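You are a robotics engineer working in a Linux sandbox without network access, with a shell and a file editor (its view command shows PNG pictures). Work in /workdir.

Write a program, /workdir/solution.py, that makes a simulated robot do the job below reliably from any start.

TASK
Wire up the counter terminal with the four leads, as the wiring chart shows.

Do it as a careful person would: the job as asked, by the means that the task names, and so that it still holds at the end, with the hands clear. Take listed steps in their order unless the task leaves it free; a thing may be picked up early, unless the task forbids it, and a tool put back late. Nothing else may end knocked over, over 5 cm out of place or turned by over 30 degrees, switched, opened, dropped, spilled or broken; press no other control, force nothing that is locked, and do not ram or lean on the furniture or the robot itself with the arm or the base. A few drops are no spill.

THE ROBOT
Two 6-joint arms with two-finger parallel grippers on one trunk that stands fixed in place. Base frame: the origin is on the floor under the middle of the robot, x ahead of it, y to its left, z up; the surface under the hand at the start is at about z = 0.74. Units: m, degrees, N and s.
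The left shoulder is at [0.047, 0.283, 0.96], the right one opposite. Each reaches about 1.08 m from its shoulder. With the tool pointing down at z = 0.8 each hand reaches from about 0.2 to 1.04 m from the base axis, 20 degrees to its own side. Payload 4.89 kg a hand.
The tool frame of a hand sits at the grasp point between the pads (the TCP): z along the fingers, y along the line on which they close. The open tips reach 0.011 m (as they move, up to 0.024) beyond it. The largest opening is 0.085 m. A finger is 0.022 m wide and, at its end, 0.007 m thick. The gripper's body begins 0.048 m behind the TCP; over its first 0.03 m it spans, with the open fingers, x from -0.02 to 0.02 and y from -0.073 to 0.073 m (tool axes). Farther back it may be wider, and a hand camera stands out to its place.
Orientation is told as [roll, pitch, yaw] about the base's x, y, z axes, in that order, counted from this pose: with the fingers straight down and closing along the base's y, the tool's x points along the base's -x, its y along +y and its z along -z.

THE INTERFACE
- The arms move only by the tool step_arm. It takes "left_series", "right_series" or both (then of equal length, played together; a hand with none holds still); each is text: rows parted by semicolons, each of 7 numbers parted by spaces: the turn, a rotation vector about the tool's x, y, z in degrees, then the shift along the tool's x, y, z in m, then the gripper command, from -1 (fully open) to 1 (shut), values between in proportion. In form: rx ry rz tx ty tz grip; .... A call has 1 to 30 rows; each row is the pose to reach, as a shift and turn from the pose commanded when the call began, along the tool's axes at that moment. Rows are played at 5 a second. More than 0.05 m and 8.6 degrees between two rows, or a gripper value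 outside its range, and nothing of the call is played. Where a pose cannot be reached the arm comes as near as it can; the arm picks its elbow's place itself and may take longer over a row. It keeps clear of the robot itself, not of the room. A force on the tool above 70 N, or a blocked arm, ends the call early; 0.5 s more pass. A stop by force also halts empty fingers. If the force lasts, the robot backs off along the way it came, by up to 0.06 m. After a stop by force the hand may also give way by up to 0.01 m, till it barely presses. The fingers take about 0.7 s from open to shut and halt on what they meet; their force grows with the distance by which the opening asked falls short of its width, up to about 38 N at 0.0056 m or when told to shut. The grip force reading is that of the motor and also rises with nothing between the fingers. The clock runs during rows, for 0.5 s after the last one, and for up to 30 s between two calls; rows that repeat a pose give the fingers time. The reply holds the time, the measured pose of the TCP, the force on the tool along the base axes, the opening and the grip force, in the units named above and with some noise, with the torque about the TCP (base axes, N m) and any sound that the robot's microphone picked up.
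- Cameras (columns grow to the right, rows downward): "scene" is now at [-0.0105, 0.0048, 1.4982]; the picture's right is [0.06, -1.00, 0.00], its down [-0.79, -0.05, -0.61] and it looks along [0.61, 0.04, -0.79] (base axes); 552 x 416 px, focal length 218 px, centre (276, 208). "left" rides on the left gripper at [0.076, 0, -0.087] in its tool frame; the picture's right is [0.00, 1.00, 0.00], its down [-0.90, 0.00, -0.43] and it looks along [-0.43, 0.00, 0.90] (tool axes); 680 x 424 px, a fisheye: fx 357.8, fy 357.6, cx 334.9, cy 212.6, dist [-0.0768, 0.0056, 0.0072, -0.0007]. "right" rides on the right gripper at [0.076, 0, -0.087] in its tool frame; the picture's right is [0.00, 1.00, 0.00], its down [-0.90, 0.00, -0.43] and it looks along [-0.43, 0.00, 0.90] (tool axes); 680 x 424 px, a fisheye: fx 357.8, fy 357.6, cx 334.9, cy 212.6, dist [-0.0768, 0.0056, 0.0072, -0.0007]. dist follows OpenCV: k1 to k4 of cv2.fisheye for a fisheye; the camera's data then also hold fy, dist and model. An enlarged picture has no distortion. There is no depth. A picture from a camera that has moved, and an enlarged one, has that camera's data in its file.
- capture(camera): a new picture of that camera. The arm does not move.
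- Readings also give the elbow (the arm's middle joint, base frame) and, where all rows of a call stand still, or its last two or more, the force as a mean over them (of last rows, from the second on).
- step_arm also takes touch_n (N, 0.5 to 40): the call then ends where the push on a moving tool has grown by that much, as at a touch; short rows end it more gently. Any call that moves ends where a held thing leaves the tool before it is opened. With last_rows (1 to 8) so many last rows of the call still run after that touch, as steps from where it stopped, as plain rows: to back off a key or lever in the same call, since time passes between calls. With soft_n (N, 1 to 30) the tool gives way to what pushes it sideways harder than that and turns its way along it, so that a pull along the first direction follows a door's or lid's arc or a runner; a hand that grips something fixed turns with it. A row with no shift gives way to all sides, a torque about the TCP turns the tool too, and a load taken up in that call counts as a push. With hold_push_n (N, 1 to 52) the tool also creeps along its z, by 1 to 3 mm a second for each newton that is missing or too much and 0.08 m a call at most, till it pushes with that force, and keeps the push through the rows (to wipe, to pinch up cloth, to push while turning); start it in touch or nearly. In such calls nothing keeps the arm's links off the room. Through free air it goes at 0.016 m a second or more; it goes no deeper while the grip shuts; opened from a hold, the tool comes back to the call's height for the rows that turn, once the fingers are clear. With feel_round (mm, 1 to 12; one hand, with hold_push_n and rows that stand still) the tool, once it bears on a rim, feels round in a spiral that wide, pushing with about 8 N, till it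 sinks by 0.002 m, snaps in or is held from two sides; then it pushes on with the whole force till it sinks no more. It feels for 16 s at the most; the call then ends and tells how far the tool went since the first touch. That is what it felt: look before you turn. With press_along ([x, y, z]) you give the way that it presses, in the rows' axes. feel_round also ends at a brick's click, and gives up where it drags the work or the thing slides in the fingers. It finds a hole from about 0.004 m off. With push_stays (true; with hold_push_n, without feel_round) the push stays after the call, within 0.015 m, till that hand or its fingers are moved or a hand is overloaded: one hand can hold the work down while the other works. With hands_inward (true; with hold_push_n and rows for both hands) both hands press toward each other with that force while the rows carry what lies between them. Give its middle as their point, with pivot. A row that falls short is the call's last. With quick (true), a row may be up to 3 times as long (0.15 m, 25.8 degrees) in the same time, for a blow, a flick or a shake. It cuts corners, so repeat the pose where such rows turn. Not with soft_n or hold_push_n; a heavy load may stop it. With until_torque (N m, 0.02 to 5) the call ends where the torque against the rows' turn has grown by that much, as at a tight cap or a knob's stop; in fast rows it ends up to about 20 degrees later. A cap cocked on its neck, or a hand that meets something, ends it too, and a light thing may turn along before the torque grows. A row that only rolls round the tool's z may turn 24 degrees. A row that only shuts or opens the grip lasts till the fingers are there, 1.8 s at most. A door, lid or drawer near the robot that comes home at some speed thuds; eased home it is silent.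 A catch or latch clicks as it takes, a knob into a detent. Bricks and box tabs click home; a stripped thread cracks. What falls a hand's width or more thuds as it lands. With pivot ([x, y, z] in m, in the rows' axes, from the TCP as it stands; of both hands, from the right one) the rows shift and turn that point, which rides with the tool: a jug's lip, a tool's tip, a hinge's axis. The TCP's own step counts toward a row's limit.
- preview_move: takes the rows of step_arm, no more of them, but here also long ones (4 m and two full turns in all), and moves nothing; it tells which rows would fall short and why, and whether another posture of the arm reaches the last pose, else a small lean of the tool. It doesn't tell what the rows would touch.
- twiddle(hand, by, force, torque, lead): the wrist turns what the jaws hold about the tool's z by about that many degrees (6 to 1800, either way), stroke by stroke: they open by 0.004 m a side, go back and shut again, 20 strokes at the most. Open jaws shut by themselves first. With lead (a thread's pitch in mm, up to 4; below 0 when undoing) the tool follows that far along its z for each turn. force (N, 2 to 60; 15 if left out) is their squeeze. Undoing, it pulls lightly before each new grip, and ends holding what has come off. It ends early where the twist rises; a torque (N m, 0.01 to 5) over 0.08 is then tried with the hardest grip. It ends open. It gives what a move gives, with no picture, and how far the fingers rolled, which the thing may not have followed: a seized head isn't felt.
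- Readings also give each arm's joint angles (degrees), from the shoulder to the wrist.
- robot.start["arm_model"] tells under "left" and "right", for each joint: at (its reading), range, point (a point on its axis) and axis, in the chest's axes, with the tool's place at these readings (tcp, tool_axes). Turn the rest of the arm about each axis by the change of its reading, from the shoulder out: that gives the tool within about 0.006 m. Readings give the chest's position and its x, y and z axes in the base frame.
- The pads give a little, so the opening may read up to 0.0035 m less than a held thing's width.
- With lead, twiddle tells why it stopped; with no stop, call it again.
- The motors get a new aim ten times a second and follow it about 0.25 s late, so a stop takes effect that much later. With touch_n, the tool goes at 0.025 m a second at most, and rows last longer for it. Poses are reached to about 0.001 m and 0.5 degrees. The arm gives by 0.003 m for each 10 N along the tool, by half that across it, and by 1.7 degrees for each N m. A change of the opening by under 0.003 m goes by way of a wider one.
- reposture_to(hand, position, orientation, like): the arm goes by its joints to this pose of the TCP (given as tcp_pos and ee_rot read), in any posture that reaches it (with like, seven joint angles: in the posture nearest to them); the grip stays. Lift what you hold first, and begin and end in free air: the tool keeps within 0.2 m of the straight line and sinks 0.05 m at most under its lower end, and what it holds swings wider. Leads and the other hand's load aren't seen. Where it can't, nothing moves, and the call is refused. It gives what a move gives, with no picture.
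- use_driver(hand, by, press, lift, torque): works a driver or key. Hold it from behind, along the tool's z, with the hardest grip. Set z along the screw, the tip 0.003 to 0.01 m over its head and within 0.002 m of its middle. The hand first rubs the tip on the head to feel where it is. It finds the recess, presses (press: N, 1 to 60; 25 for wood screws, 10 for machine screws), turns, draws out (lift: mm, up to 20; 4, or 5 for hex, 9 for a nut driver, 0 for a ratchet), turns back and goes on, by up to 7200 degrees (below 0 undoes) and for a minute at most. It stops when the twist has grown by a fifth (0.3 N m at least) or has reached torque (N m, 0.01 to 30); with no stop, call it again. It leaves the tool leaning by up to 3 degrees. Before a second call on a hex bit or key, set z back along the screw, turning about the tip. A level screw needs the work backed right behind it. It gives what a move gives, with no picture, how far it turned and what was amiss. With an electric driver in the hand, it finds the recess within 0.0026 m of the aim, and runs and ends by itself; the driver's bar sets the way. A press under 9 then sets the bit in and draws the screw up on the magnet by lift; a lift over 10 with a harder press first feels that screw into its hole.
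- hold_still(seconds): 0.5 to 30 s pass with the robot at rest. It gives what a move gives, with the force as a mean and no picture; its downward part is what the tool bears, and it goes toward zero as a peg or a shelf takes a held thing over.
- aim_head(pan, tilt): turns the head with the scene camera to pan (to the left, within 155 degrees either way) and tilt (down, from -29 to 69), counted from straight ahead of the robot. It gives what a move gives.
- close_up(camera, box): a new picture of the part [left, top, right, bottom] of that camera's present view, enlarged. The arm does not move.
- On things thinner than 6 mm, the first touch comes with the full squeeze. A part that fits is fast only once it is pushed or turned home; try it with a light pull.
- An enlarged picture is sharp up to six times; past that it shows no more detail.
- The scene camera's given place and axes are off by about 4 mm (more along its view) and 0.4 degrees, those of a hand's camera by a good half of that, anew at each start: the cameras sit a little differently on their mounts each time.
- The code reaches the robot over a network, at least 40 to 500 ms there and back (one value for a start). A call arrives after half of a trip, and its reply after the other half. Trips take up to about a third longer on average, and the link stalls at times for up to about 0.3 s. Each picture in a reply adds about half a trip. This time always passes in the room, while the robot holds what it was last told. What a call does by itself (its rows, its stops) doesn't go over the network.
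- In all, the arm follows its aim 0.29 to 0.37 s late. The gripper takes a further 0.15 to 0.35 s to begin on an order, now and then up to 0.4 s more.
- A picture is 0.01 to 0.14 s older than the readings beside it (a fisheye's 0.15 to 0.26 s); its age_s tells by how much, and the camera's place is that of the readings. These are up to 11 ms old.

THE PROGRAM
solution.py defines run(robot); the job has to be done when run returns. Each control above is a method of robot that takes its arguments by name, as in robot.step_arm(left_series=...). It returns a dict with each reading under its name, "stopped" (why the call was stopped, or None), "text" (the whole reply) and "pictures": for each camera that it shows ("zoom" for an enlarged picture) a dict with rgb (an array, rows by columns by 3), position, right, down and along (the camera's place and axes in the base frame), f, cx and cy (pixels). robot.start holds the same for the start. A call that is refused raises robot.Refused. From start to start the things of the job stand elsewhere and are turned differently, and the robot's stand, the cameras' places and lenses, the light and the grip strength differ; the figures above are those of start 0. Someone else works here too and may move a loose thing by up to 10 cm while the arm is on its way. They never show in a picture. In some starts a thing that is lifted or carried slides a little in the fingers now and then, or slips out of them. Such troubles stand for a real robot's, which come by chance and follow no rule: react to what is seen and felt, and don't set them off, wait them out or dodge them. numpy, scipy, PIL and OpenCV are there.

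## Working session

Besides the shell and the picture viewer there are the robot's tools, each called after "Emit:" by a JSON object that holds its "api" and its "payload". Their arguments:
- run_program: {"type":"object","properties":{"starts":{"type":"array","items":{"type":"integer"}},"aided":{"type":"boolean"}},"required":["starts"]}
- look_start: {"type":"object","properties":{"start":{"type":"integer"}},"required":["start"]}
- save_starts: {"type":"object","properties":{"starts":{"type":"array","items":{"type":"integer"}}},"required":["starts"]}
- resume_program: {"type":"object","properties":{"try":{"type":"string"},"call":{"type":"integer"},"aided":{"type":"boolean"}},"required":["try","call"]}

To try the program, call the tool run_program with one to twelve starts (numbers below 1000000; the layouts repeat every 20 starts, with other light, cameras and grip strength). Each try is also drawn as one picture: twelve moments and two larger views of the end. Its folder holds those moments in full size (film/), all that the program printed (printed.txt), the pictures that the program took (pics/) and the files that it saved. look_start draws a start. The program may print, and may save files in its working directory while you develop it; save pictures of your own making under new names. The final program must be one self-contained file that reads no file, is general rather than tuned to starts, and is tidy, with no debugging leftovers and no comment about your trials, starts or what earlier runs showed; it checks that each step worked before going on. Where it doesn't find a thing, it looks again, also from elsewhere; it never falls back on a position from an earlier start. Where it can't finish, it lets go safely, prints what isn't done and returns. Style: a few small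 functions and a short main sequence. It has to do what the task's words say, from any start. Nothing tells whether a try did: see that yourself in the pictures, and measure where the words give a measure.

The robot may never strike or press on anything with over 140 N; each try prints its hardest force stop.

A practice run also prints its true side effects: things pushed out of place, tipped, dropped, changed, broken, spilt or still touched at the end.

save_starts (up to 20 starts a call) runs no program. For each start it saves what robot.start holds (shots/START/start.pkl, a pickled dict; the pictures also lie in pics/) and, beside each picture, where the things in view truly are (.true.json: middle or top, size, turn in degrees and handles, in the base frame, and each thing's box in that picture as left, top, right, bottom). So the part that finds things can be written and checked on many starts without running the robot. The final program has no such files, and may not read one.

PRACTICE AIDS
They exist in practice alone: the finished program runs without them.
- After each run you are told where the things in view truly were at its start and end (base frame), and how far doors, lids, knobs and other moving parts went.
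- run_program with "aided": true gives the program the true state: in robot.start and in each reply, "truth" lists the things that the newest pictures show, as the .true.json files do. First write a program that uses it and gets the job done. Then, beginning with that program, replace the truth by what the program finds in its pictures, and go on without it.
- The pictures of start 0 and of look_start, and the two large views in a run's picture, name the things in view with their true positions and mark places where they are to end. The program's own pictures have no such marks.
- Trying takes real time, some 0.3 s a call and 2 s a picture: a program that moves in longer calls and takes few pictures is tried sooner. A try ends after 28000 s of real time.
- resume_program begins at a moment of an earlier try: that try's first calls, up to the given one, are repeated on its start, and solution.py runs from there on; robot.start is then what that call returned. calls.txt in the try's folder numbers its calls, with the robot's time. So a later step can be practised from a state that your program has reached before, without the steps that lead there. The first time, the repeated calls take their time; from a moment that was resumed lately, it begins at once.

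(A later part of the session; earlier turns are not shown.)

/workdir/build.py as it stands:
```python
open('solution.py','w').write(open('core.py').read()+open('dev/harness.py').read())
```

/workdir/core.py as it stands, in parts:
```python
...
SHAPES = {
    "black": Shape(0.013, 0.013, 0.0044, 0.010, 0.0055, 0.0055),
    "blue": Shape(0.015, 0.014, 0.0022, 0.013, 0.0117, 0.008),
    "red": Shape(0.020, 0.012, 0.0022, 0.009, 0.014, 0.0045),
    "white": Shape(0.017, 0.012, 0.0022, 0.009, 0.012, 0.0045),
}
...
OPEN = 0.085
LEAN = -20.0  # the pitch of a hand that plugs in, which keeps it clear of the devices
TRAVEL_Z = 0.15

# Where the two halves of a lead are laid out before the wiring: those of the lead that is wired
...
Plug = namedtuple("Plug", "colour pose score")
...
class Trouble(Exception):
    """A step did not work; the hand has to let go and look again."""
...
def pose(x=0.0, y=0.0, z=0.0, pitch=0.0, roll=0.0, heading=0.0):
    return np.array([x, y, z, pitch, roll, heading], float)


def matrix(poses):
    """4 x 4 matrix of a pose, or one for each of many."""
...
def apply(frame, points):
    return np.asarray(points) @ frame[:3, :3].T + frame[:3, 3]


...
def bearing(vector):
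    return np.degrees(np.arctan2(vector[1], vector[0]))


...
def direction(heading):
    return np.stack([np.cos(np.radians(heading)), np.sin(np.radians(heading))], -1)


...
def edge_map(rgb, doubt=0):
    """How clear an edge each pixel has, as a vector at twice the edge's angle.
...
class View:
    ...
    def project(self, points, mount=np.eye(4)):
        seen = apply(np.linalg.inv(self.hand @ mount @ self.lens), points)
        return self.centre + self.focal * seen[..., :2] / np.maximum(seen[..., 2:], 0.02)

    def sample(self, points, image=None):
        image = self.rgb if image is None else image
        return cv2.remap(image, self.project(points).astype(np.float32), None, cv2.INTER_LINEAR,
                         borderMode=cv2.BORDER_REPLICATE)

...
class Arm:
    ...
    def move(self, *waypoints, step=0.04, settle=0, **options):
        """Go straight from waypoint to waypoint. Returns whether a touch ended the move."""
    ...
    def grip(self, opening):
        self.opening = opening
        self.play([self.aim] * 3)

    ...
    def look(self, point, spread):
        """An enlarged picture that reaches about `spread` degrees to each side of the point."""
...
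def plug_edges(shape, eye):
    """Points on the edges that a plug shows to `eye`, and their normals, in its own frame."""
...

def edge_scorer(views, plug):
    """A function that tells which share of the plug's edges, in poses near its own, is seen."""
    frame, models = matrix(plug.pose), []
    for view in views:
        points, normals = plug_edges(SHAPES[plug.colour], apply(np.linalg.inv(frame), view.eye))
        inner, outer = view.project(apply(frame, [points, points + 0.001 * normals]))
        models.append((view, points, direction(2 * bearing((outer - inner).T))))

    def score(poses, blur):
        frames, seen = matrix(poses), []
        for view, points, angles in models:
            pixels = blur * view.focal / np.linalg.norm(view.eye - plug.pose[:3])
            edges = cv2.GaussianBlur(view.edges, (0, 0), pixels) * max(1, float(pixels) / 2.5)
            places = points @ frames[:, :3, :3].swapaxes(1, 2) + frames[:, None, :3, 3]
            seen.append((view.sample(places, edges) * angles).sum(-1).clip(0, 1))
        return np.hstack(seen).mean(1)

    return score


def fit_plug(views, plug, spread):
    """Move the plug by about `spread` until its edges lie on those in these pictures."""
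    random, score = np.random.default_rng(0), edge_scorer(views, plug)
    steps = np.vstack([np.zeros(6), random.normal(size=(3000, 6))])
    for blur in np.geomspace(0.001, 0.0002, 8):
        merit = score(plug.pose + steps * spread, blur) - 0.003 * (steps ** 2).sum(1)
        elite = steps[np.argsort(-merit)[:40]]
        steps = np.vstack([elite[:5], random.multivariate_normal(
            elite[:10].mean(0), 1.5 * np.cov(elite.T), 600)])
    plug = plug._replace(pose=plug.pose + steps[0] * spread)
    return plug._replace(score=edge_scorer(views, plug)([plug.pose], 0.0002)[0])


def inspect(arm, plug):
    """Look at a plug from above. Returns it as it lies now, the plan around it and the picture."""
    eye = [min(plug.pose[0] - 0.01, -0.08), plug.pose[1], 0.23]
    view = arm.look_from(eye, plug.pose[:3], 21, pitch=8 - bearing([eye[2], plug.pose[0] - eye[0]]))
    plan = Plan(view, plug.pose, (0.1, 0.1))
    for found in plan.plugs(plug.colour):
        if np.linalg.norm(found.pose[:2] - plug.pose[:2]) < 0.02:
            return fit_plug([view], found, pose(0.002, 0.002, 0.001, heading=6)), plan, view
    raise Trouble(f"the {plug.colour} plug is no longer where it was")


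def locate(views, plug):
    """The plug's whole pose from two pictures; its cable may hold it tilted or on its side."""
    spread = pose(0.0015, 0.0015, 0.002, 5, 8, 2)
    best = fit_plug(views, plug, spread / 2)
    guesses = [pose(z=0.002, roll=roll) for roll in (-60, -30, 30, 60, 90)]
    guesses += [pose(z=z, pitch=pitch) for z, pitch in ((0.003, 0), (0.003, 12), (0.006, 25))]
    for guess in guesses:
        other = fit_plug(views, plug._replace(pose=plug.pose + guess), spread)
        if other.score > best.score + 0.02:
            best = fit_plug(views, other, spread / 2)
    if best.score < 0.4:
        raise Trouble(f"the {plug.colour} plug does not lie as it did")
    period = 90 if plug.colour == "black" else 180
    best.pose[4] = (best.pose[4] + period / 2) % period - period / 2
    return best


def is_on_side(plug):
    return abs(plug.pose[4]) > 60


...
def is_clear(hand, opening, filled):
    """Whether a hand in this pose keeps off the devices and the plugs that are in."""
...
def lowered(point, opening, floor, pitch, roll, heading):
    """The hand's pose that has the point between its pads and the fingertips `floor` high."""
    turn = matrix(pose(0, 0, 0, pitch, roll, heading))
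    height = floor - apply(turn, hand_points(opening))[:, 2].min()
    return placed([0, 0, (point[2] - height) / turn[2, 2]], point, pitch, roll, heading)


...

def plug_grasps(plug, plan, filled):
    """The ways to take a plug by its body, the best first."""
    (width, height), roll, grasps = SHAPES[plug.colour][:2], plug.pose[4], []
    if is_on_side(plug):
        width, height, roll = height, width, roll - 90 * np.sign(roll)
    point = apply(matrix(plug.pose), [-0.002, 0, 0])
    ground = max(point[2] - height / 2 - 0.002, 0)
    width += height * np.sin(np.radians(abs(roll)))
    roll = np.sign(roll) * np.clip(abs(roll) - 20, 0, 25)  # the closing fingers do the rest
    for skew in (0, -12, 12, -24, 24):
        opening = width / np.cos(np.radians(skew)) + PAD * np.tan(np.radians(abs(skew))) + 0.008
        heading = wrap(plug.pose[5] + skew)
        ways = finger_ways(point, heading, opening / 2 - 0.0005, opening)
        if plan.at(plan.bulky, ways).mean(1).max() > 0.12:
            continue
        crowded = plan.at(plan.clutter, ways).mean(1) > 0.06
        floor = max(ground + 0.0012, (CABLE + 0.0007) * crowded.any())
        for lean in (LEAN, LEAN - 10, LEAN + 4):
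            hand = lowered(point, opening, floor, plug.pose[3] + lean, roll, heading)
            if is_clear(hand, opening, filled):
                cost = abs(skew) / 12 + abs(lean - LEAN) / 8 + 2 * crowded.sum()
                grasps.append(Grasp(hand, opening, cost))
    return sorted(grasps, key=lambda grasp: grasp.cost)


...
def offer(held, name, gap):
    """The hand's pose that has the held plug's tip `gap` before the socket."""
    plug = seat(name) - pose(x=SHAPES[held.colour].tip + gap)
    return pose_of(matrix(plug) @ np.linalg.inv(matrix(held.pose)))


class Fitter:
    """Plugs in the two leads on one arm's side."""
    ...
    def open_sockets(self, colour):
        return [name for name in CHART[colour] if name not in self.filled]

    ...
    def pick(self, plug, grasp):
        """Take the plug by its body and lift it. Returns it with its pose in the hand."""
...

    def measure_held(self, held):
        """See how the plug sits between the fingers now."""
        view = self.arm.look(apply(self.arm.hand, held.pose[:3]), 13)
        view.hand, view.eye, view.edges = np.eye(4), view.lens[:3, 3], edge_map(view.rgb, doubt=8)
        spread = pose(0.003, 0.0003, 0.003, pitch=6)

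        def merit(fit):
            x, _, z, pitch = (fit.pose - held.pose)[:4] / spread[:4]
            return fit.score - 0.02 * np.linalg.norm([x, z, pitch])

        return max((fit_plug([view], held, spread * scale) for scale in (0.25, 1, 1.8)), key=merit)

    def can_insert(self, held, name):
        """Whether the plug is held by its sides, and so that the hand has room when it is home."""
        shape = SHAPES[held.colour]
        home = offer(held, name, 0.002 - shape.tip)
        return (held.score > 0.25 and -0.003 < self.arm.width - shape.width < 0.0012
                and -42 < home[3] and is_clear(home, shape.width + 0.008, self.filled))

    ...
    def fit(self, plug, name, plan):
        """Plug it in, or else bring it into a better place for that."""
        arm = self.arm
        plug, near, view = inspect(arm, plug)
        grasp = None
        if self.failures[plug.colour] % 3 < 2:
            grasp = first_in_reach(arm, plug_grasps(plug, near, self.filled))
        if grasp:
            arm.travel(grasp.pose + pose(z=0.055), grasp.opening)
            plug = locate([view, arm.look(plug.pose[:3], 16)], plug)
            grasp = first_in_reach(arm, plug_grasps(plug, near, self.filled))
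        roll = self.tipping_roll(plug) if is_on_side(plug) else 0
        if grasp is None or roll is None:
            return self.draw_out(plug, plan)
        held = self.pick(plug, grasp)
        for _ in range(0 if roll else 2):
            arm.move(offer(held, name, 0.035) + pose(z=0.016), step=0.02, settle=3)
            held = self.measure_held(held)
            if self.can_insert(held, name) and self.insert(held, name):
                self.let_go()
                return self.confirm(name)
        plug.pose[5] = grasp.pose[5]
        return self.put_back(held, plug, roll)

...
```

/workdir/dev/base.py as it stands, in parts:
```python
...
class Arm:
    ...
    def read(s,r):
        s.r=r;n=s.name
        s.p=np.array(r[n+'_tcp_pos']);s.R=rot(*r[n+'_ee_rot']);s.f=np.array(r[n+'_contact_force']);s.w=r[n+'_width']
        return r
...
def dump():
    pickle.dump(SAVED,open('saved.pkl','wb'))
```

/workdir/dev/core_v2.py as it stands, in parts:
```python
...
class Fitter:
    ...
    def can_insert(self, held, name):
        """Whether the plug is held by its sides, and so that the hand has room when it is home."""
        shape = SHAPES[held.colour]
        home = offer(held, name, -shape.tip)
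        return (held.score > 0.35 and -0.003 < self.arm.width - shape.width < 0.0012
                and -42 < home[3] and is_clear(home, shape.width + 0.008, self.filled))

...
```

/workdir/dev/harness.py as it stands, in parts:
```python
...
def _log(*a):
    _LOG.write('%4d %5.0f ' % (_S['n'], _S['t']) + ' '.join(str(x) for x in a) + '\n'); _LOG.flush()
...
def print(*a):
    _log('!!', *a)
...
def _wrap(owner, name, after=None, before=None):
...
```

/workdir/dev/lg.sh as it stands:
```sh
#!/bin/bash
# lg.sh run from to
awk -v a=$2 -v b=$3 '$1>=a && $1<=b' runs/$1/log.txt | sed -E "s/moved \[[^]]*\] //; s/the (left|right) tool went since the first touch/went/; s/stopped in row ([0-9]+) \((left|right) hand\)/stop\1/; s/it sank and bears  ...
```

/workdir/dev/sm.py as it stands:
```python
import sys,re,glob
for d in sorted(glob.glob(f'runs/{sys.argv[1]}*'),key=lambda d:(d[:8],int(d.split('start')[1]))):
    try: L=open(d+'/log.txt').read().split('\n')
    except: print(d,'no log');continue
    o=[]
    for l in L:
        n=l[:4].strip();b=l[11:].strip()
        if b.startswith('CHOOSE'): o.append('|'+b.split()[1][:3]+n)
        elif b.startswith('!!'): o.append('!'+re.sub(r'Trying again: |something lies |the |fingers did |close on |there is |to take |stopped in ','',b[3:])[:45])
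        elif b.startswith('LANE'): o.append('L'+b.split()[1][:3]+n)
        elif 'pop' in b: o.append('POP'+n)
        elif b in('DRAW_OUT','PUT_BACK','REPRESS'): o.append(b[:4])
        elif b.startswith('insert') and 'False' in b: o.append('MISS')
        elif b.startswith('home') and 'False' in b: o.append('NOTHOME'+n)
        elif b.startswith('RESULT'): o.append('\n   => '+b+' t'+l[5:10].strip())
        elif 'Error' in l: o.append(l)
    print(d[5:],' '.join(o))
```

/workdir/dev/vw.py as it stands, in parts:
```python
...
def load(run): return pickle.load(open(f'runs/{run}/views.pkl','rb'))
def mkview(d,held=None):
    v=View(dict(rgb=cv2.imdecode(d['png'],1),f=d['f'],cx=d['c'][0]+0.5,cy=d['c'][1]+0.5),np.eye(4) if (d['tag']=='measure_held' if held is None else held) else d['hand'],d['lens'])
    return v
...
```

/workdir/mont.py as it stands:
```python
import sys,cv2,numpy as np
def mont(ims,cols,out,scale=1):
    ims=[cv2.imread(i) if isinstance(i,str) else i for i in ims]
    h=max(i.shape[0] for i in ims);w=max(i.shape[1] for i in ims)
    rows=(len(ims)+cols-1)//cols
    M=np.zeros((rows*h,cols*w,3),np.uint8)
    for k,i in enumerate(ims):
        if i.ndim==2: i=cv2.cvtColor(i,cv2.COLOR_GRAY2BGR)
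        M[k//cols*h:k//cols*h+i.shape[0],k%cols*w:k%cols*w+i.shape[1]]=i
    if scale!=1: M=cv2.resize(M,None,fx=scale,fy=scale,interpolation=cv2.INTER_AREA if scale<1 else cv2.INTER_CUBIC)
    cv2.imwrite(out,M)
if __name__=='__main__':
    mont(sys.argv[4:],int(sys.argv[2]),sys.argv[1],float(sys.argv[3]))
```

View /workdir/v/a.png

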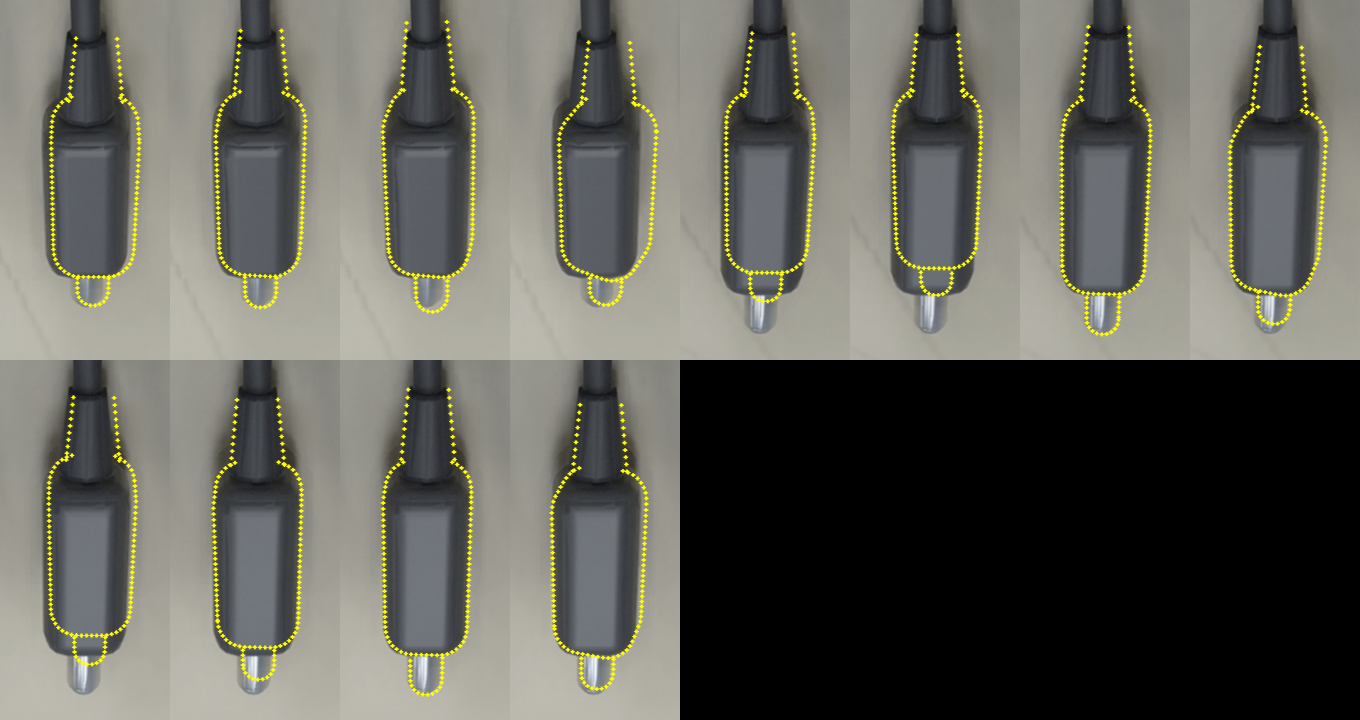

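```bash
cd /workdir && cat > dev/mkpick.py <<'E'
from dev.vw import *
import glob
S=pickle.load(open('dev/set.pkl','rb'))
P=[(s[0][5:],s[1],s[2],s[3]['plug'][:2],s[3]['true']) for s in S['pick']]
odd=[p for p in P if abs(p[4][3])>4 or abs(p[4][4])>8 or p[4][2]>.0085];flat=[p for p in P if not any(p is o for o in odd)]
P=odd+flat[::3];del S
print(len(odd))
for run in sorted(glob.glob('runs/014_*'))[::2]:
    V=load(run[5:])
    for i,d in enumerate(V):
        for f in d['fits']:
            if len(f['views'])==2: P.append((run[5:],i,[V[k] for k in f['views']],f['plug'][:2],f['true']))
V=load('015_start209')
for i,z,p in ((35,.0065,0),(40,.0098,-12),(47,.0096,-12),(52,.0096,-12),(59,.0096,-12)):
    f=V[i]['fits'][0];T=f['plug'][1].copy();T[2:4]=z,p;P.append(('015_start209',i,[V[i-1],V[i]],f['plug'][:2],T))
pickle.dump(P,open('dev/pick.pkl','wb'));print(len(P))
E
python3 -m dev.mkpick
cat > dev/t10.py <<'E'
from dev.vw import *
import time
cv2.setNumThreads(1)
P=pickle.load(open('dev/pick.pkl','rb'));E=[];t=time.time();out=[]
for run,i,ds,pl,T in P:
    try:o=locate([mkview(d) for d in ds],Plug(*pl,0))
    except Trouble: out.append(f'{run[:3]}{run[9:]}/{i} trouble');continue
    e=(o.pose-T)*[1e3,1e3,1e3,1,1,1];E.append(np.r_[e[2:4],o.pose[4],o.score*100])
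    if abs(e[2])>2.5 or abs(e[3])>5 or abs(o.pose[4])>10:out.append(f'{run[:3]}_{run[9:]}/{i} {pl[0][:3]} {E[-1].round().astype(int).tolist()}')
print(np.percentile(E,[5,16,50,84],axis=0).T.round(1).tolist(),'%.1fs'%((time.time()-t)/len(P)));print('; '.join(out))
E
python3 -m dev.t10 > /tmp/a.txt &
sleep 8
python3 - <<'E'
s=open('core.py').read()
def rep(a,b):
    global s
    assert s.count(a)==1,(s.count(a),a)
    s=s.replace(a,b)
a=s.index('def edge_scorer');b=s.index('def inspect')
s=s[:a]+'''def edge_scorer(views, plug):
    """A function that tells which share of the plug's edges, in poses near its own, is seen.

    Two pictures never quite agree, so the first may show the plug by `slack` to one side.
    """
    frame, models = matrix(plug.pose), []
    for view in views:
        points, normals = plug_edges(SHAPES[plug.colour], apply(np.linalg.inv(frame), view.eye))
        inner, outer = view.project(apply(frame, [points, points + 0.001 * normals]))
        models.append((view, points, direction(2 * bearing((outer - inner).T))))

    def score(poses, slack, blur):
        frames, seen = matrix(poses), []
        for view, points, angles in models:
            pixels = blur * view.focal / np.linalg.norm(view.eye - plug.pose[:3])
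            edges = cv2.GaussianBlur(view.edges, (0, 0), pixels) * max(1, float(pixels) / 2.5)
            places = points @ frames[:, :3, :3].swapaxes(1, 2) + frames[:, None, :3, 3]
            if view is not views[-1]:
                places += np.reshape(slack, (-1, 1, 1)) * frame[:3, 1]
            seen.append((view.sample(places, edges) * angles).sum(-1).clip(0, 1))
        return np.hstack(seen).mean(1)

    return score


def fit_plug(views, plug, spread):
    """Move the plug by about `spread` until its edges lie on those in these pictures."""
    random, score, slack = np.random.default_rng(0), edge_scorer(views, plug), 0.0005
    steps = np.vstack([np.zeros(7), random.normal(size=(3000, 7))])
    for blur in np.geomspace(0.001, 0.0002, 8):
        merit = score(plug.pose + steps[:, :6] * spread, steps[:, 6] * slack, blur)
        elite = steps[np.argsort(0.003 * (steps ** 2).sum(1) - merit)[:40]]
        steps = np.vstack([elite[:5], random.multivariate_normal(
            elite[:10].mean(0), 1.5 * np.cov(elite.T), 600)])
    plug = plug._replace(pose=plug.pose + steps[0, :6] * spread)
    return plug._replace(score=edge_scorer(views, plug)([plug.pose], steps[0, 6] * slack, blur)[0])


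'''+s[b:]
rep('''    guesses += [pose(z=z, pitch=pitch) for z, pitch in ((0.003, 0), (0.003, 12), (0.006, 25))]
''','''    guesses += [pose(z=0.003, pitch=pitch) for pitch in (0, -12, 12)]
    guesses += [pose(z=0.006, pitch=pitch) for pitch in (-25, 25)]
''')
rep("if other.score > best.score + 0.02:","if other.score > best.score + 0.02 + 0.001 * abs(other.pose[3]):")
open('core.py','w').write(s)
E
python3 -m dev.t10; wait; echo OLD; cat /tmp/a.txt
```

```text
15
98
[[-0.7, -0.2, 0.4, 1.3], [-1.6, -1.1, -0.1, 1.2], [-0.6, -0.3, -0.0, 0.5], [82.8, 86.0, 88.4, 91.4]] 2.3s
tar_/19 blu [0, 1, 13, 86]; tar_/91 blu [2, 2, 36, 87]; tar_/102 blu [2, 2, 42, 84]; tar_/105 blu [1, 1, 42, 85]; tar_/120 bla [-1, -2, 18, 81]; 014_114/55 bla [3, 0, 0, 87]; 015_209/47 bla [0, 5, 1, 85]; 015_209/59 bla [0, 6, 1, 85]
OLD
[[-0.7, -0.3, 0.4, 1.3], [-1.7, -1.0, -0.1, 1.3], [-1.0, -0.4, 0.2, 1.6], [74.6, 80.0, 87.5, 90.9]] 1.8s
tar_/91 blu [2, 2, 36, 80]; tar_/102 blu [0, 3, 34, 66]; tar_/105 blu [2, 5, 37, 67]; tar_/146 bla [-1, -1, 14, 79]; 014_114/55 bla [3, -1, 0, 86]; 015_209/35 bla [6, 30, 0, 74]; 015_209/40 bla [1, 13, 5, 79]; 015_209/47 bla [1, 13, 3, 77]; 015_209/52 bla [0, 8, 2, 81]; 015_209/59 bla [-1, 7, 1, 74]
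```

```bash
cd /workdir && python3 - <<'E'
s=open('core.py').read()
def rep(a,b):
    global s
    assert s.count(a)==1,(s.count(a),a)
    s=s.replace(a,b)
a=s.index('    def measure_held');b=s.index('    def can_insert')
s=s[:a]+'''    def measure_held(self, held):
        """See how the plug sits between the fingers now."""
        view = self.arm.look(apply(self.arm.hand, held.pose[:3]), 13)
        view.hand, view.eye = np.eye(4), view.lens[:3, 3]
        return locate_held(view, held)

'''+s[b:]
rep('''def is_on_side(plug):''','''def locate_held(view, held):
    """The pose of a plug in the hand; it takes a clearly better fit to believe that it slid."""
    view.edges = edge_map(view.rgb, doubt=8)
    spread = pose(0.003, 0.0003, 0.003, pitch=6)
    fits = [fit_plug([view], held, spread * scale) for scale in (0.25, 1, 1.8)]
    fits += [fit_plug([view], held._replace(pose=pose(0.002, 0, -0.022, pitch)), spread)
             for pitch in (-10, 5, 20, 35)]

    def merit(fit):
        x, _, z, pitch = (fit.pose - held.pose)[:4] / spread[:4]
        return fit.score - 0.02 * min(np.linalg.norm([x, z, pitch]), 2)

    return max(fits, key=merit)


def is_on_side(plug):''')
open('core.py','w').write(s)
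E
cat > dev/t11.py <<'E'
from dev.vw import *
import time
cv2.setNumThreads(1)
H=[h for h in pickle.load(open('dev/held.pkl','rb')) if h[0]=='dev']
def tipz(p): return apply(matrix(pose(pitch=-20))@matrix(p),[0.025,0,0])
r=np.random.default_rng(1);k=float(sys.argv[1]);out=[];E=[];t=time.time()
for bg,run,i,d,col,T in H:
    p=T*[1,0,1,1,0,0]+r.normal(size=6)*pose(.0007,0,.0009,1.3)+k*r.uniform(-1,1,6)*pose(.005,0,.004,15)
    o=locate_held(mkview(d,True),Plug(col,p,0));e=(1000*(tipz(o.pose)-tipz(T))[2],o.pose[3]-T[3],100*o.score);E.append(e)
    if abs(e[0])>3 or abs(e[1])>5: out.append(f'{run}/{i} {col} {np.round(e)}')
print(k,np.percentile(E,[2,16,50,84,98],axis=0).T.round(1).tolist(),'%.1fs'%((time.time()-t)/len(H)),out)
if k:
    V=load('015_start209')
    for i in (36,37,41,60):
        o=locate_held(mkview(V[i]),Plug(*V[i]['fits'][0]['plug']));print(o.pose[:4]*[1e3,1e3,1e3,1],o.score)
E
python3 -m dev.t11 0 & python3 -m dev.t11 2; wait
```

```text
0.0 [[-1.0, 0.0, 0.7, 1.6, 2.1], [-3.5, -2.7, -1.2, 0.6, 1.3], [41.5, 43.5, 45.9, 49.5, 53.7]] 0.9s ['start9/63 white [ 3. -4. 44.]']
2.0 [[-0.6, 0.2, 0.8, 1.6, 2.3], [-4.0, -2.9, -1.7, 0.2, 1.4], [41.2, 43.5, 45.8, 49.3, 53.5]] 0.9s ['start11/25 blue [ 0. -5. 47.]', 'start9/63 white [ 3. -4. 44.]']
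[  3.1  -0.4 -26.   -9.1] 0.49748063366941364
[  3.4  -0.4 -26.2 -10.9] 0.5017659425354306
[ -0.3  -0.4 -23.2   7.4] 0.44382279818274395
[  1.6  -0.4 -21.2  11.1] 0.43894778583417254
```

```bash
cd /workdir && python3 - <<'E'
s=open('core.py').read()
def rep(a,b,n=1):
    global s
    assert s.count(a)==n,(s.count(a),a)
    s=s.replace(a,b)
rep("held.score > 0.25","held.score > 0.3")
rep('''def plug_grasps(plug, plan, filled):
    """The ways to take a plug by its body, the best first."""''','''def plug_grasps(plug, plan, filled, lean):
    """The ways to take a plug by its body with about this lean, the best first."""''')
rep('''        for lean in (LEAN, LEAN - 10, LEAN + 4):
            hand = lowered(point, opening, floor, plug.pose[3] + lean, roll, heading)
            if is_clear(hand, opening, filled):
                cost = abs(skew) / 12 + abs(lean - LEAN) / 8 + 2 * crowded.sum()
''','''        for change in (0, -10, 4):
            pitch = max(plug.pose[3] + lean + change, MOST_LEAN)
            hand = lowered(point, opening, floor, pitch, roll, heading)
            if is_clear(hand, opening, filled):
                cost = abs(skew) / 12 + abs(change) / 8 + 2 * crowded.sum()
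''')
rep('''keeps it clear of the devices
''','''keeps it clear of the devices
MOST_LEAN = -40.0  # more would bring its camera down on the table
''')
rep("and -42 < home[3] and","and MOST_LEAN < home[3] and")
rep("plug_grasps(plug, near, self.filled)","plug_grasps(plug, near, self.filled, lean)",2)
rep('''        """Plug it in, or else bring it into a better place for that."""
        arm = self.arm
        plug, near, view = inspect(arm, plug)
        grasp = None
        if self.failures[plug.colour] % 3 < 2:
''','''        """Plug it in. A second attempt leans the hand more, a third moves the plug elsewhere."""
        arm, attempt = self.arm, self.failures[plug.colour] % 3
        plug, near, view = inspect(arm, plug)
        grasp, lean = None, LEAN - 7 * attempt
        if attempt < 2:
''')
open('core.py','w').write(s)
E
awk 'length>100' core.py; python3 -m pyflakes core.py 2>&1 | head; wc core.py; python3 build.py; python3 -c "import solution"
```

```text
python3.13: No module named pyflakes
 1062  6002 50405 core.py
```

```bash
cd /workdir && cat build.py; cat > dev/fault.py <<'E'

_rng = np.random.default_rng(int(_time.time() * 1000) % 100000); _pick = Fitter.pick; _drops = []
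def _fpick(self, plug, grasp):
    held = _pick(self, plug, grasp)
    key = (plug.colour, len(self.open_sockets(plug.colour)))
    if key not in _drops and not is_on_side(plug):
        _drops.append(key)
        if _rng.random() < 0.5:
            arm = self.arm; goal = offer(held, _S['name'], 0.035) + pose(z=0.016); k = _rng.uniform(0.2, 1)
            arm.move(arm.aim + k * (goal - arm.aim), step=0.02)
            arm.grip(0.03); arm.grip(0.0); _log('  DROPPED', k)
            raise Trouble('injected drop of it')
    return held
Fitter.pick = _fpick
_wrap(Fitter, 'fit', before=lambda s, plug, name, plan: _S.update(name=name))
E
cat core.py dev/harness.py dev/fault.py > solution.py; python3 -c "import solution"
```

```text
open('solution.py','w').write(open('core.py').read()+open('dev/harness.py').read())
```

Emit:
{"api": "run_program", "payload": {"starts": [300,301,303,305,307,309,314,317], "aided": true}}

```text
start 300: the program ran to its end; ended at 1290 s after 570 calls; force stops 0; side effects: none; picture: runs/016_start300/film.png
truly, at the start (base frame, m): black power lead middle [0.386, 0.222, 0.742]; black power plug middle [0.431, 0.086, 0.746], turned -152.0 degrees; black power plug middle [0.473, 0.108, 0.746], turned -152.0 degrees; blue network lead middle [0.705, 0.253, 0.742]; blue network plug middle [0.668, 0.136, 0.747], turned 154.0 degrees; blue network plug middle [0.711, 0.115, 0.747], turned 154.0 degrees; red video lead middle [0.697, -0.334, 0.742]; red video plug middle [0.665, -0.206, 0.746], turned 7.0 degrees; red video plug middle [0.712, -0.201, 0.746], turned 7.0 degrees; white printer lead middle [0.453, -0.168, 0.742]; white printer plug middle [0.445, -0.021, 0.746], turned -6.0 degrees; white printer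 plug middle [0.493, -0.026, 0.746], turned -6.0 degrees
truly, at the end (base frame, m): black power lead middle [0.586, 0.208, 0.761]; black power plug middle [0.713, 0.088, 0.781], turned -90.0 degrees; black power plug middle [0.713, 0.327, 0.781], turned -90.0 degrees; blue network lead middle [0.595, 0.124, 0.76]; blue network plug middle [0.715, 0.044, 0.781], turned -91.0 degrees; blue network plug middle [0.715, 0.235, 0.78], turned -90.0 degrees; red video lead middle [0.593, -0.098, 0.758]; red video plug middle [0.713, 0.0, 0.781], turned -89.0 degrees; red video plug middle [0.713, -0.199, 0.781], turned -92.0 degrees; white printer lead middle [0.582, -0.211, 0.758]; white printer plug middle [0.713, -0.088, 0.781], turned -90.0 degrees; white printer plug middle [0.713, -0.334, 0.78], turned -92.0 degrees

start 301: the program ran to its end; ended at 908 s after 412 calls; force stops 0; side effects: none; picture: runs/016_start301/film.png
truly, at the start (base frame, m): black power lead middle [0.49, 0.168, 0.742]; black power plug middle [0.456, 0.029, 0.746], turned 176.0 degrees; black power plug middle [0.504, 0.026, 0.746], turned 176.0 degrees; blue network lead middle [0.69, 0.264, 0.742]; blue network plug middle [0.635, 0.141, 0.747], turned 166.0 degrees; blue network plug middle [0.681, 0.13, 0.747], turned 166.0 degrees; red video lead middle [0.656, -0.187, 0.742]; red video plug middle [0.612, -0.062, 0.746], turned 9.0 degrees; red video plug middle [0.66, -0.054, 0.746], turned 9.0 degrees; white printer lead middle [0.565, -0.245, 0.742]; white printer plug middle [0.49, -0.117, 0.746], turned 21.0 degrees; white printer plug middle [0.535, -0.1, 0.746], turned 21.0 degrees; wiring chart middle [0.983, 0.054, 0.873], turned -89.0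 degrees
truly, at the end (base frame, m): black power lead middle [0.637, 0.208, 0.759]; black power plug middle [0.764, 0.088, 0.78], turned -90.0 degrees; black power plug middle [0.763, 0.327, 0.781], turned -90.0 degrees; blue network lead middle [0.642, 0.139, 0.759]; blue network plug middle [0.765, 0.044, 0.78], turned -90.0 degrees; blue network plug middle [0.765, 0.235, 0.78], turned -90.0 degrees; red video lead middle [0.643, -0.1, 0.761]; red video plug middle [0.763, 0.0, 0.781], turned -90.0 degrees; red video plug middle [0.763, -0.2, 0.781], turned -91.0 degrees; white printer lead middle [0.632, -0.212, 0.76]; white printer plug middle [0.763, -0.088, 0.781], turned -90.0 degrees; white printer plug middle [0.763, -0.335, 0.781], turned -90.0 degrees

start 303: the program ran to its end; ended at 1071 s after 439 calls; force stops 0; side effects: none; picture: runs/016_start303/film.png
truly, at the start (base frame, m): black power lead middle [0.67, 0.188, 0.742]; black power plug middle [0.684, 0.051, 0.746], turned -173.0 degrees; black power plug middle [0.731, 0.056, 0.746], turned -173.0 degrees; blue network lead middle [0.773, 0.329, 0.742]; blue network plug middle [0.713, 0.211, 0.747], turned 159.0 degrees; blue network plug middle [0.758, 0.194, 0.747], turned 159.0 degrees; red video lead middle [0.742, -0.23, 0.742]; red video plug middle [0.712, -0.101, 0.746], turned 3.0 degrees; red video plug middle [0.76, -0.099, 0.746], turned 3.0 degrees; white printer lead middle [0.566, -0.237, 0.742]; white printer plug middle [0.6, -0.093, 0.746], turned -23.0 degrees; white printer plug middle [0.644, -0.112, 0.746], turned -23.0 degrees
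truly, at the end (base frame, m): black power lead middle [0.686, 0.2, 0.761]; black power plug middle [0.813, 0.088, 0.781], turned -90.0 degrees; black power plug middle [0.813, 0.327, 0.781], turned -89.0 degrees; blue network lead middle [0.692, 0.136, 0.76]; blue network plug middle [0.815, 0.044, 0.781], turned -90.0 degrees; blue network plug middle [0.815, 0.235, 0.78], turned -90.0 degrees; red video lead middle [0.693, -0.1, 0.761]; red video plug middle [0.813, 0.0, 0.781], turned -89.0 degrees; red video plug middle [0.813, -0.2, 0.781], turned -90.0 degrees; white printer lead middle [0.682, -0.212, 0.76]; white printer plug middle [0.813, -0.088, 0.781], turned -90.0 degrees; white printer plug middle [0.813, -0.335, 0.781], turned -91.0 degrees

start 305: the program ran to its end; ended at 706 s after 375 calls; force stops 0; side effects: none; picture: runs/016_start305/film.png
truly, at the start (base frame, m): black power lead middle [0.464, 0.188, 0.742]; black power plug middle [0.503, 0.05, 0.746], turned -154.0 degrees; black power plug middle [0.547, 0.071, 0.746], turned -154.0 degrees; blue network lead middle [0.647, 0.192, 0.742]; blue network plug middle [0.651, 0.058, 0.747], turned -168.0 degrees; blue network plug middle [0.698, 0.068, 0.747], turned -168.0 degrees; red video lead middle [0.624, -0.185, 0.742]; red video plug middle [0.579, -0.057, 0.746], turned -3.0 degrees; red video plug middle [0.627, -0.059, 0.746], turned -3.0 degrees; white printer lead middle [0.48, -0.291, 0.742]; white printer plug middle [0.542, -0.157, 0.746], turned -34.0 degrees; white printer plug middle [0.582, -0.184, 0.746], turned -34.0 degrees
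truly, at the end (base frame, m): black power lead middle [0.636, 0.208, 0.761]; black power plug middle [0.763, 0.088, 0.781], turned -90.0 degrees; black power plug middle [0.763, 0.327, 0.781], turned -90.0 degrees; blue network lead middle [0.642, 0.14, 0.76]; blue network plug middle [0.765, 0.044, 0.781], turned -90.0 degrees; blue network plug middle [0.765, 0.235, 0.78], turned -90.0 degrees; red video lead middle [0.644, -0.11, 0.762]; red video plug middle [0.763, 0.0, 0.781], turned -90.0 degrees; red video plug middle [0.763, -0.2, 0.781], turned -91.0 degrees; white printer lead middle [0.632, -0.212, 0.761]; white printer plug middle [0.763, -0.088, 0.781], turned -89.0 degrees; white printer plug middle [0.763, -0.335, 0.781], turned -91.0 degrees

start 307: the program ran to its end; ended at 865 s after 401 calls; force stops 0; side effects: none; picture: runs/016_start307/film.png
truly, at the start (base frame, m): black power lead middle [0.438, 0.132, 0.742]; black power plug middle [0.489, -0.001, 0.746], turned -149.0 degrees; black power plug middle [0.531, 0.024, 0.746], turned -149.0 degrees; blue network lead middle [0.573, 0.207, 0.742]; blue network plug middle [0.591, 0.074, 0.747], turned -162.0 degrees; blue network plug middle [0.637, 0.089, 0.747], turned -162.0 degrees; red video lead middle [0.535, -0.282, 0.742]; red video plug middle [0.555, -0.15, 0.746], turned -19.0 degrees; red video plug middle [0.601, -0.166, 0.746], turned -19.0 degrees; white printer lead middle [0.411, -0.285, 0.742]; white printer plug middle [0.432, -0.139, 0.746], turned -17.0 degrees; white printer plug middle [0.478, -0.153, 0.746], turned -17.0 degrees
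truly, at the end (base frame, m): black power lead middle [0.586, 0.107, 0.761]; black power plug middle [0.713, -0.012, 0.781], turned -90.0 degrees; black power plug middle [0.713, 0.227, 0.781], turned -90.0 degrees; blue network lead middle [0.592, 0.04, 0.76]; blue network plug middle [0.715, -0.056, 0.78], turned -91.0 degrees; blue network plug middle [0.715, 0.135, 0.78], turned -90.0 degrees; red video lead middle [0.593, -0.2, 0.762]; red video plug middle [0.713, -0.1, 0.781], turned -90.0 degrees; red video plug middle [0.713, -0.3, 0.781], turned -91.0 degrees; white printer lead middle [0.582, -0.311, 0.761]; white printer plug middle [0.713, -0.188, 0.781], turned -90.0 degrees; white printer plug middle [0.713, -0.435, 0.781], turned -91.0 degrees

start 309: the program ran to its end; ended at 1009 s after 516 calls; force stops 0; side effects: none; picture: runs/016_start309/film.png
truly, at the start (base frame, m): black power lead middle [0.552, 0.222, 0.742]; black power plug middle [0.461, 0.112, 0.746], turned 150.0 degrees; black power plug middle [0.502, 0.088, 0.746], turned 150.0 degrees; blue network lead middle [0.693, 0.341, 0.742]; blue network plug middle [0.643, 0.221, 0.747], turned 158.0 degrees; blue network plug middle [0.688, 0.203, 0.747], turned 158.0 degrees; red video lead middle [0.699, -0.204, 0.742]; red video plug middle [0.657, -0.081, 0.746], turned 14.0 degrees; red video plug middle [0.704, -0.069, 0.746], turned 14.0 degrees; white printer lead middle [0.508, -0.173, 0.742]; white printer plug middle [0.458, -0.034, 0.746], turned 11.0 degrees; white printer plug middle [0.505, -0.025, 0.746], turned 11.0 degrees
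truly, at the end (base frame, m): black power lead middle [0.587, 0.208, 0.76]; black power plug middle [0.714, 0.088, 0.781], turned -90.0 degrees; black power plug middle [0.714, 0.327, 0.78], turned -90.0 degrees; blue network lead middle [0.593, 0.132, 0.76]; blue network plug middle [0.715, 0.044, 0.781], turned -90.0 degrees; blue network plug middle [0.715, 0.235, 0.78], turned -90.0 degrees; red video lead middle [0.593, -0.096, 0.761]; red video plug middle [0.713, 0.0, 0.781], turned -89.0 degrees; red video plug middle [0.713, -0.2, 0.781], turned -91.0 degrees; white printer lead middle [0.582, -0.211, 0.76]; white printer plug middle [0.713, -0.088, 0.781], turned -90.0 degrees; white printer plug middle [0.713, -0.334, 0.781], turned -91.0 degrees

start 314: the program ran to its end; ended at 1067 s after 526 calls; force stops 0; side effects: none; picture: runs/016_start314/film.png
truly, at the start (base frame, m): black power lead middle [0.425, 0.225, 0.742]; black power plug middle [0.475, 0.091, 0.746], turned -150.0 degrees; black power plug middle [0.516, 0.115, 0.746], turned -150.0 degrees; blue network lead middle [0.688, 0.215, 0.742]; blue network plug middle [0.622, 0.107, 0.747], turned 146.0 degrees; blue network plug middle [0.662, 0.08, 0.747], turned 146.0 degrees; red video lead middle [0.603, -0.143, 0.743]; red video plug middle [0.651, -0.019, 0.746], turned -31.0 degrees; red video plug middle [0.692, -0.044, 0.746], turned -31.0 degrees; white printer lead middle [0.534, -0.204, 0.743]; white printer plug middle [0.443, -0.087, 0.746], turned 28.0 degrees; white printer plug middle [0.486, -0.064, 0.746], turned 28.0 degrees; wiring chart middle [0.942, 0.088, 0.873], turned -89.0 degrees
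truly, at the end (base frame, m): black power lead middle [0.586, 0.207, 0.761]; black power plug middle [0.713, 0.088, 0.781], turned -90.0 degrees; black power plug middle [0.713, 0.327, 0.781], turned -90.0 degrees; blue network lead middle [0.593, 0.129, 0.76]; blue network plug middle [0.715, 0.044, 0.781], turned -90.0 degrees; blue network plug middle [0.715, 0.235, 0.78], turned -90.0 degrees; red video lead middle [0.594, -0.099, 0.759]; red video plug middle [0.713, 0.0, 0.781], turned -89.0 degrees; red video plug middle [0.713, -0.2, 0.78], turned -90.0 degrees; white printer lead middle [0.646, -0.216, 0.764]; white printer plug middle [0.713, -0.088, 0.78], turned -91.0 degrees; white printer plug middle [0.713, -0.335, 0.781], turned -90.0 degrees

start 317: the program ran to its end; ended at 912 s after 463 calls; force stops 0; side effects: none; picture: runs/016_start317/film.png
truly, at the start (base frame, m): black power lead middle [0.533, 0.236, 0.744]; black power plug middle [0.43, 0.134, 0.746], turned 144.0 degrees; black power plug middle [0.471, 0.111, 0.746], turned 142.0 degrees; blue network lead middle [0.593, 0.275, 0.745]; blue network plug middle [0.641, 0.151, 0.747], turned -146.0 degrees; blue network plug middle [0.683, 0.173, 0.747], turned -149.0 degrees; red video lead middle [0.624, -0.134, 0.744]; red video plug middle [0.619, 0.002, 0.746], turned -17.0 degrees; red video plug middle [0.665, -0.012, 0.746], turned -17.0 degrees; white printer lead middle [0.589, -0.228, 0.742]; white printer plug middle [0.55, -0.086, 0.746], turned 6.0 degrees; white printer plug middle [0.597, -0.081, 0.746], turned 6.0 degrees
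truly, at the end (base frame, m): black power lead middle [0.637, 0.21, 0.779]; black power plug middle [0.713, 0.088, 0.781], turned 90.0 degrees; black power plug middle [0.713, 0.326, 0.781], turned -88.0 degrees; blue network lead middle [0.631, 0.181, 0.77]; blue network plug middle [0.715, 0.045, 0.78], turned -92.0 degrees; blue network plug middle [0.715, 0.235, 0.78], turned -90.0 degrees; red video lead middle [0.594, -0.108, 0.762]; red video plug middle [0.713, 0.0, 0.781], turned -90.0 degrees; red video plug middle [0.713, -0.2, 0.781], turned -91.0 degrees; white printer lead middle [0.582, -0.211, 0.76]; white printer plug middle [0.713, -0.088, 0.781], turned -90.0 degrees; white printer plug middle [0.713, -0.335, 0.78], turned -91.0 degrees
```

```bash
cd /workdir; cp core.py dev/core_v4.py; cp core.py solution.py; python3 dev/sm.py 016 | grep -v RESULT | sed -E 's/L[a-z]{3}[0-9]+ //g; s/!injected drop of it\./D/g; s/!drop of it\./D/g'; grep -H " \. \[" runs/016_*/log.txt | grep -v "touch\|snap" | cut -c10-150 | head -12
```

```text
016_start300 |blu173 D |blu196 |blu223 D |blu244 |bla270 |bla294 |red320 D |red342 |red369 |whi395 D |whi415 |whi443 D |whi465 MISS MISS PUT_ |whi502 DRAW |whi520 !white plug is no longer where it was. |whi525 
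016_start301 |blu82 D |blu104 |blu129 D |blu149 |bla174 D |bla195 |bla221 D |bla241 |red270 |red297 |whi322 |whi348 D |whi369 
016_start303 |blu132 D |blu151 |blu177 |bla204 |bla232 D |bla253 |red280 |red305 |whi330 D |whi350 |whi375 D |whi396 
016_start305 |blu96 D |blu117 |blu145 |bla170 |bla197 |red225 |red254 |whi279 |whi307 D |whi328 
016_start307 |blu91 |blu117 D |blu136 |bla162 |bla188 D |bla208 |red236 |red262 D |red282 |whi307 D |whi329 |whi357 
016_start309 |blu173 D |blu195 |blu225 D |blu245 |bla273 D |bla295 |bla325 |red354 |red380 |whi408 D |whi427 |whi452 D |whi472 
016_start314 |blu159 |blu187 D |blu207 |bla232 |bla261 D |bla283 |red311 D |red332 |red360 D |red381 |whi408 D |whi430 |whi457 D |whi480 
016_start317 |blu129 |blu155 |bla181 |bla208 !not black plug alone. |bla226 D |bla249 DRAW |bla269 !black plug is no longer where it was. |bla274 !black plug is no longer where it was. |bla279 !black plug is no longer where it was. |bla284 |red313 |red342 |whi370 DRAW |whi386 |whi415 
start300/log.txt: 456  1011    . [] [-1.8, -0.6, 4.3] [-351.3 -96.1 26.8] 0.0173
start314/log.txt:  39    88    . [] [-1.4, -0.5, 3.8] [-281.1 141.6 23.6] 0.0038
```

```bash
cd /workdir && dev/lg.sh 016_start317 208 290 120 | grep -v "grasp\|CHOOSE\|seated\|home\|dragged"; dev/lg.sh 016_start300 465 530 130 | grep -v "grasp\|CHOOSE\|seated\|home\|dragged"
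```

```text
 208 422 search 36 [(bla, [-221 39 6.5 -140], 0.96)]
 210 426 fit inspect [37] black [-219.8 39.4 8.5 0 0 -143.4] sc 0.79 err [-1.5 -1.3 -0.1 0 0 -179.4] h18
 215 435 fit locate [37, 38] black [-219.5 39.2 10.6 0.9 44.8 -143.1] sc 0.88 err [-1.2 -1.6 2.1 0.9 44.8 -179.1] h18
 220 446 shut 0 [-217.4 55.8 35.5 -19 24.7 -143.2]
 220 446 !! Trying again: the fingers did not close on the black plug alone.
 226 458 search 39 [(bla, [-218 32 6.5 -140], 0.97)]
 228 462 fit inspect [40] black [-217.2 32.2 7.8 0 0 -140.5] sc 0.84 err [-0.8 -1.6 -0.7 0 0 -179.5] h17
 233 470 fit locate [40, 41] black [-216.8 31.7 9.7 -0.3 -25.7 -140.7] sc 0.88 err [-0.5 -2.1 1.2 -0.3 -25.7 -179.7] h17
 240 484 shut 0.0137 [-204.1 38 30.8 -27.2 -5.6 -140.7]
 244 492 shut 0 [-129.8 67 77.8 -27.3 -2.4 -59.6]
 244 492 DROPPED 0.5779373965509278
 244 492 !! Trying again: injected drop of it.
 249 501 search 42 [(bla, [-110 33 6.5 -110], 0.98)]
 251 505 fit inspect [43] black [-107.4 33.9 7.8 0 0 -107.7] sc 0.82 err [0.4 -2.2 -1.7 -3 0 -178.8] h21
 251 505 DRAW_OUT
 261 523 shut 0.0031 [-93.3 81.2 25.5 -12 -0.2 -103.6]
 269 537 search 44 [(bla, [-648 -80 6.5 160], 0.89)]
 271 542 !! Trying again: the black plug is no longer where it was.
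 274 548 search 46 [(bla, [-647 -84 6.5 160], 0.88)]
 276 553 !! Trying again: the black plug is no longer where it was.
 279 559 search 48 [(bla, [-643 -80 6.5 150], 0.78)]
 281 564 !! Trying again: the black plug is no longer where it was.
 284 570 search 50 [(bla, [-143 58 6.5 -130], 0.98)]
 286 574 fit inspect [51] black [-143.7 59.2 6.5 0 0 -133] sc 0.89 err [-0.2 -1.7 0.9 0 0 179.9] h13
 465 1030 search 74 [(whi, [-233 -74 6 80], 0.92)]
 467 1034 fit inspect [75] white [-232.1 -77.2 6.2 0 0 82.3] sc 0.89 err [-0.6 -0.1 0.2 0 0 0.3] h12
 471 1042 fit locate [75, 76] white [-231.4 -77.4 5.4 -0.4 0 82.4] sc 0.85 err [0 -0.2 -0.6 -0.4 0 0.4] h12
 476 1054 shut 0.017 [-233 -93 32.6 -27.5 0.4 82.9]
 479 1060 fit measure_held [77] white [1.6 -0.6 -30.8 24.3 -0 -0] sc 0.46 err [-0 -0.4 0 -3.7 -0.3 -0.4] h12 prior [-0.3 0.3 -0.5 
 484 1071 . [stop12: touch] [-0.7, 0.7, -0.2] [-37.8 -86.6 66.6] 0.0168
 485 1088 . [went: [0.021, 0.0036, 0.0026], stop6: sank] [-1.1, 0.8, 0.9] [-16.6 -82.9 69.2] 0.0168
 486 1090 insert terminal PRINT False [-12.6 4.1 1.5 9 -2.8 0]
 488 1092 fit measure_held [78] white [13.6 -0.6 -32.7 27.9 0 -0] sc 0.35 err [21.7 -0.9 2.2 -42.4 -0.2 0.4] h45 prior [9.7 -0.9 4
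 494 1112 . [went: [0.007, 0.0002, 0.0016], stop6: sank] [-1.6, 0.4, 1.1] [-19.3 -86.9 64.9] 0.0168
 495 1114 insert terminal PRINT False [-2.4 1.2 2 5 -0.3 0.1]
 495 1114 PUT_BACK
 497 1119 . [stop2: touch] [0.1, -0.2, 0.2] [-234.1 -88.8 54.1] 0.0168
 502 1130 search 79 [(whi, [-236 -76 6 90], 0.94)]
 504 1134 fit inspect [80] white [-232.6 -78.1 6.3 0 0 84.1] sc 0.89 err [-1.1 -0 0.3 0 0 0.1] h12
 504 1134 DRAW_OUT
 512 1152 shut 0.0032 [-236.9 -122 25.2 0 0.3 86.2]
 520 1169 search 81 [(whi, [-535 87 6 -100], 0.71)]
 522 1174 !! Trying again: the white plug is no longer where it was.
 525 1181 search 83 [(whi, [-177 -97 6 90], 0.66)]
 527 1185 fit inspect [84] white [-174.8 -97.8 6.3 0 0 85.4] sc 0.90 err [-0.2 0.3 -0.6 -3 0 0.4] h14
```

```bash
cd /workdir && python3 dev/vw.py 4 0.5 016_start317 38 44 45 50 016_start300 75 78 81 83
```

```text
(no output)
```

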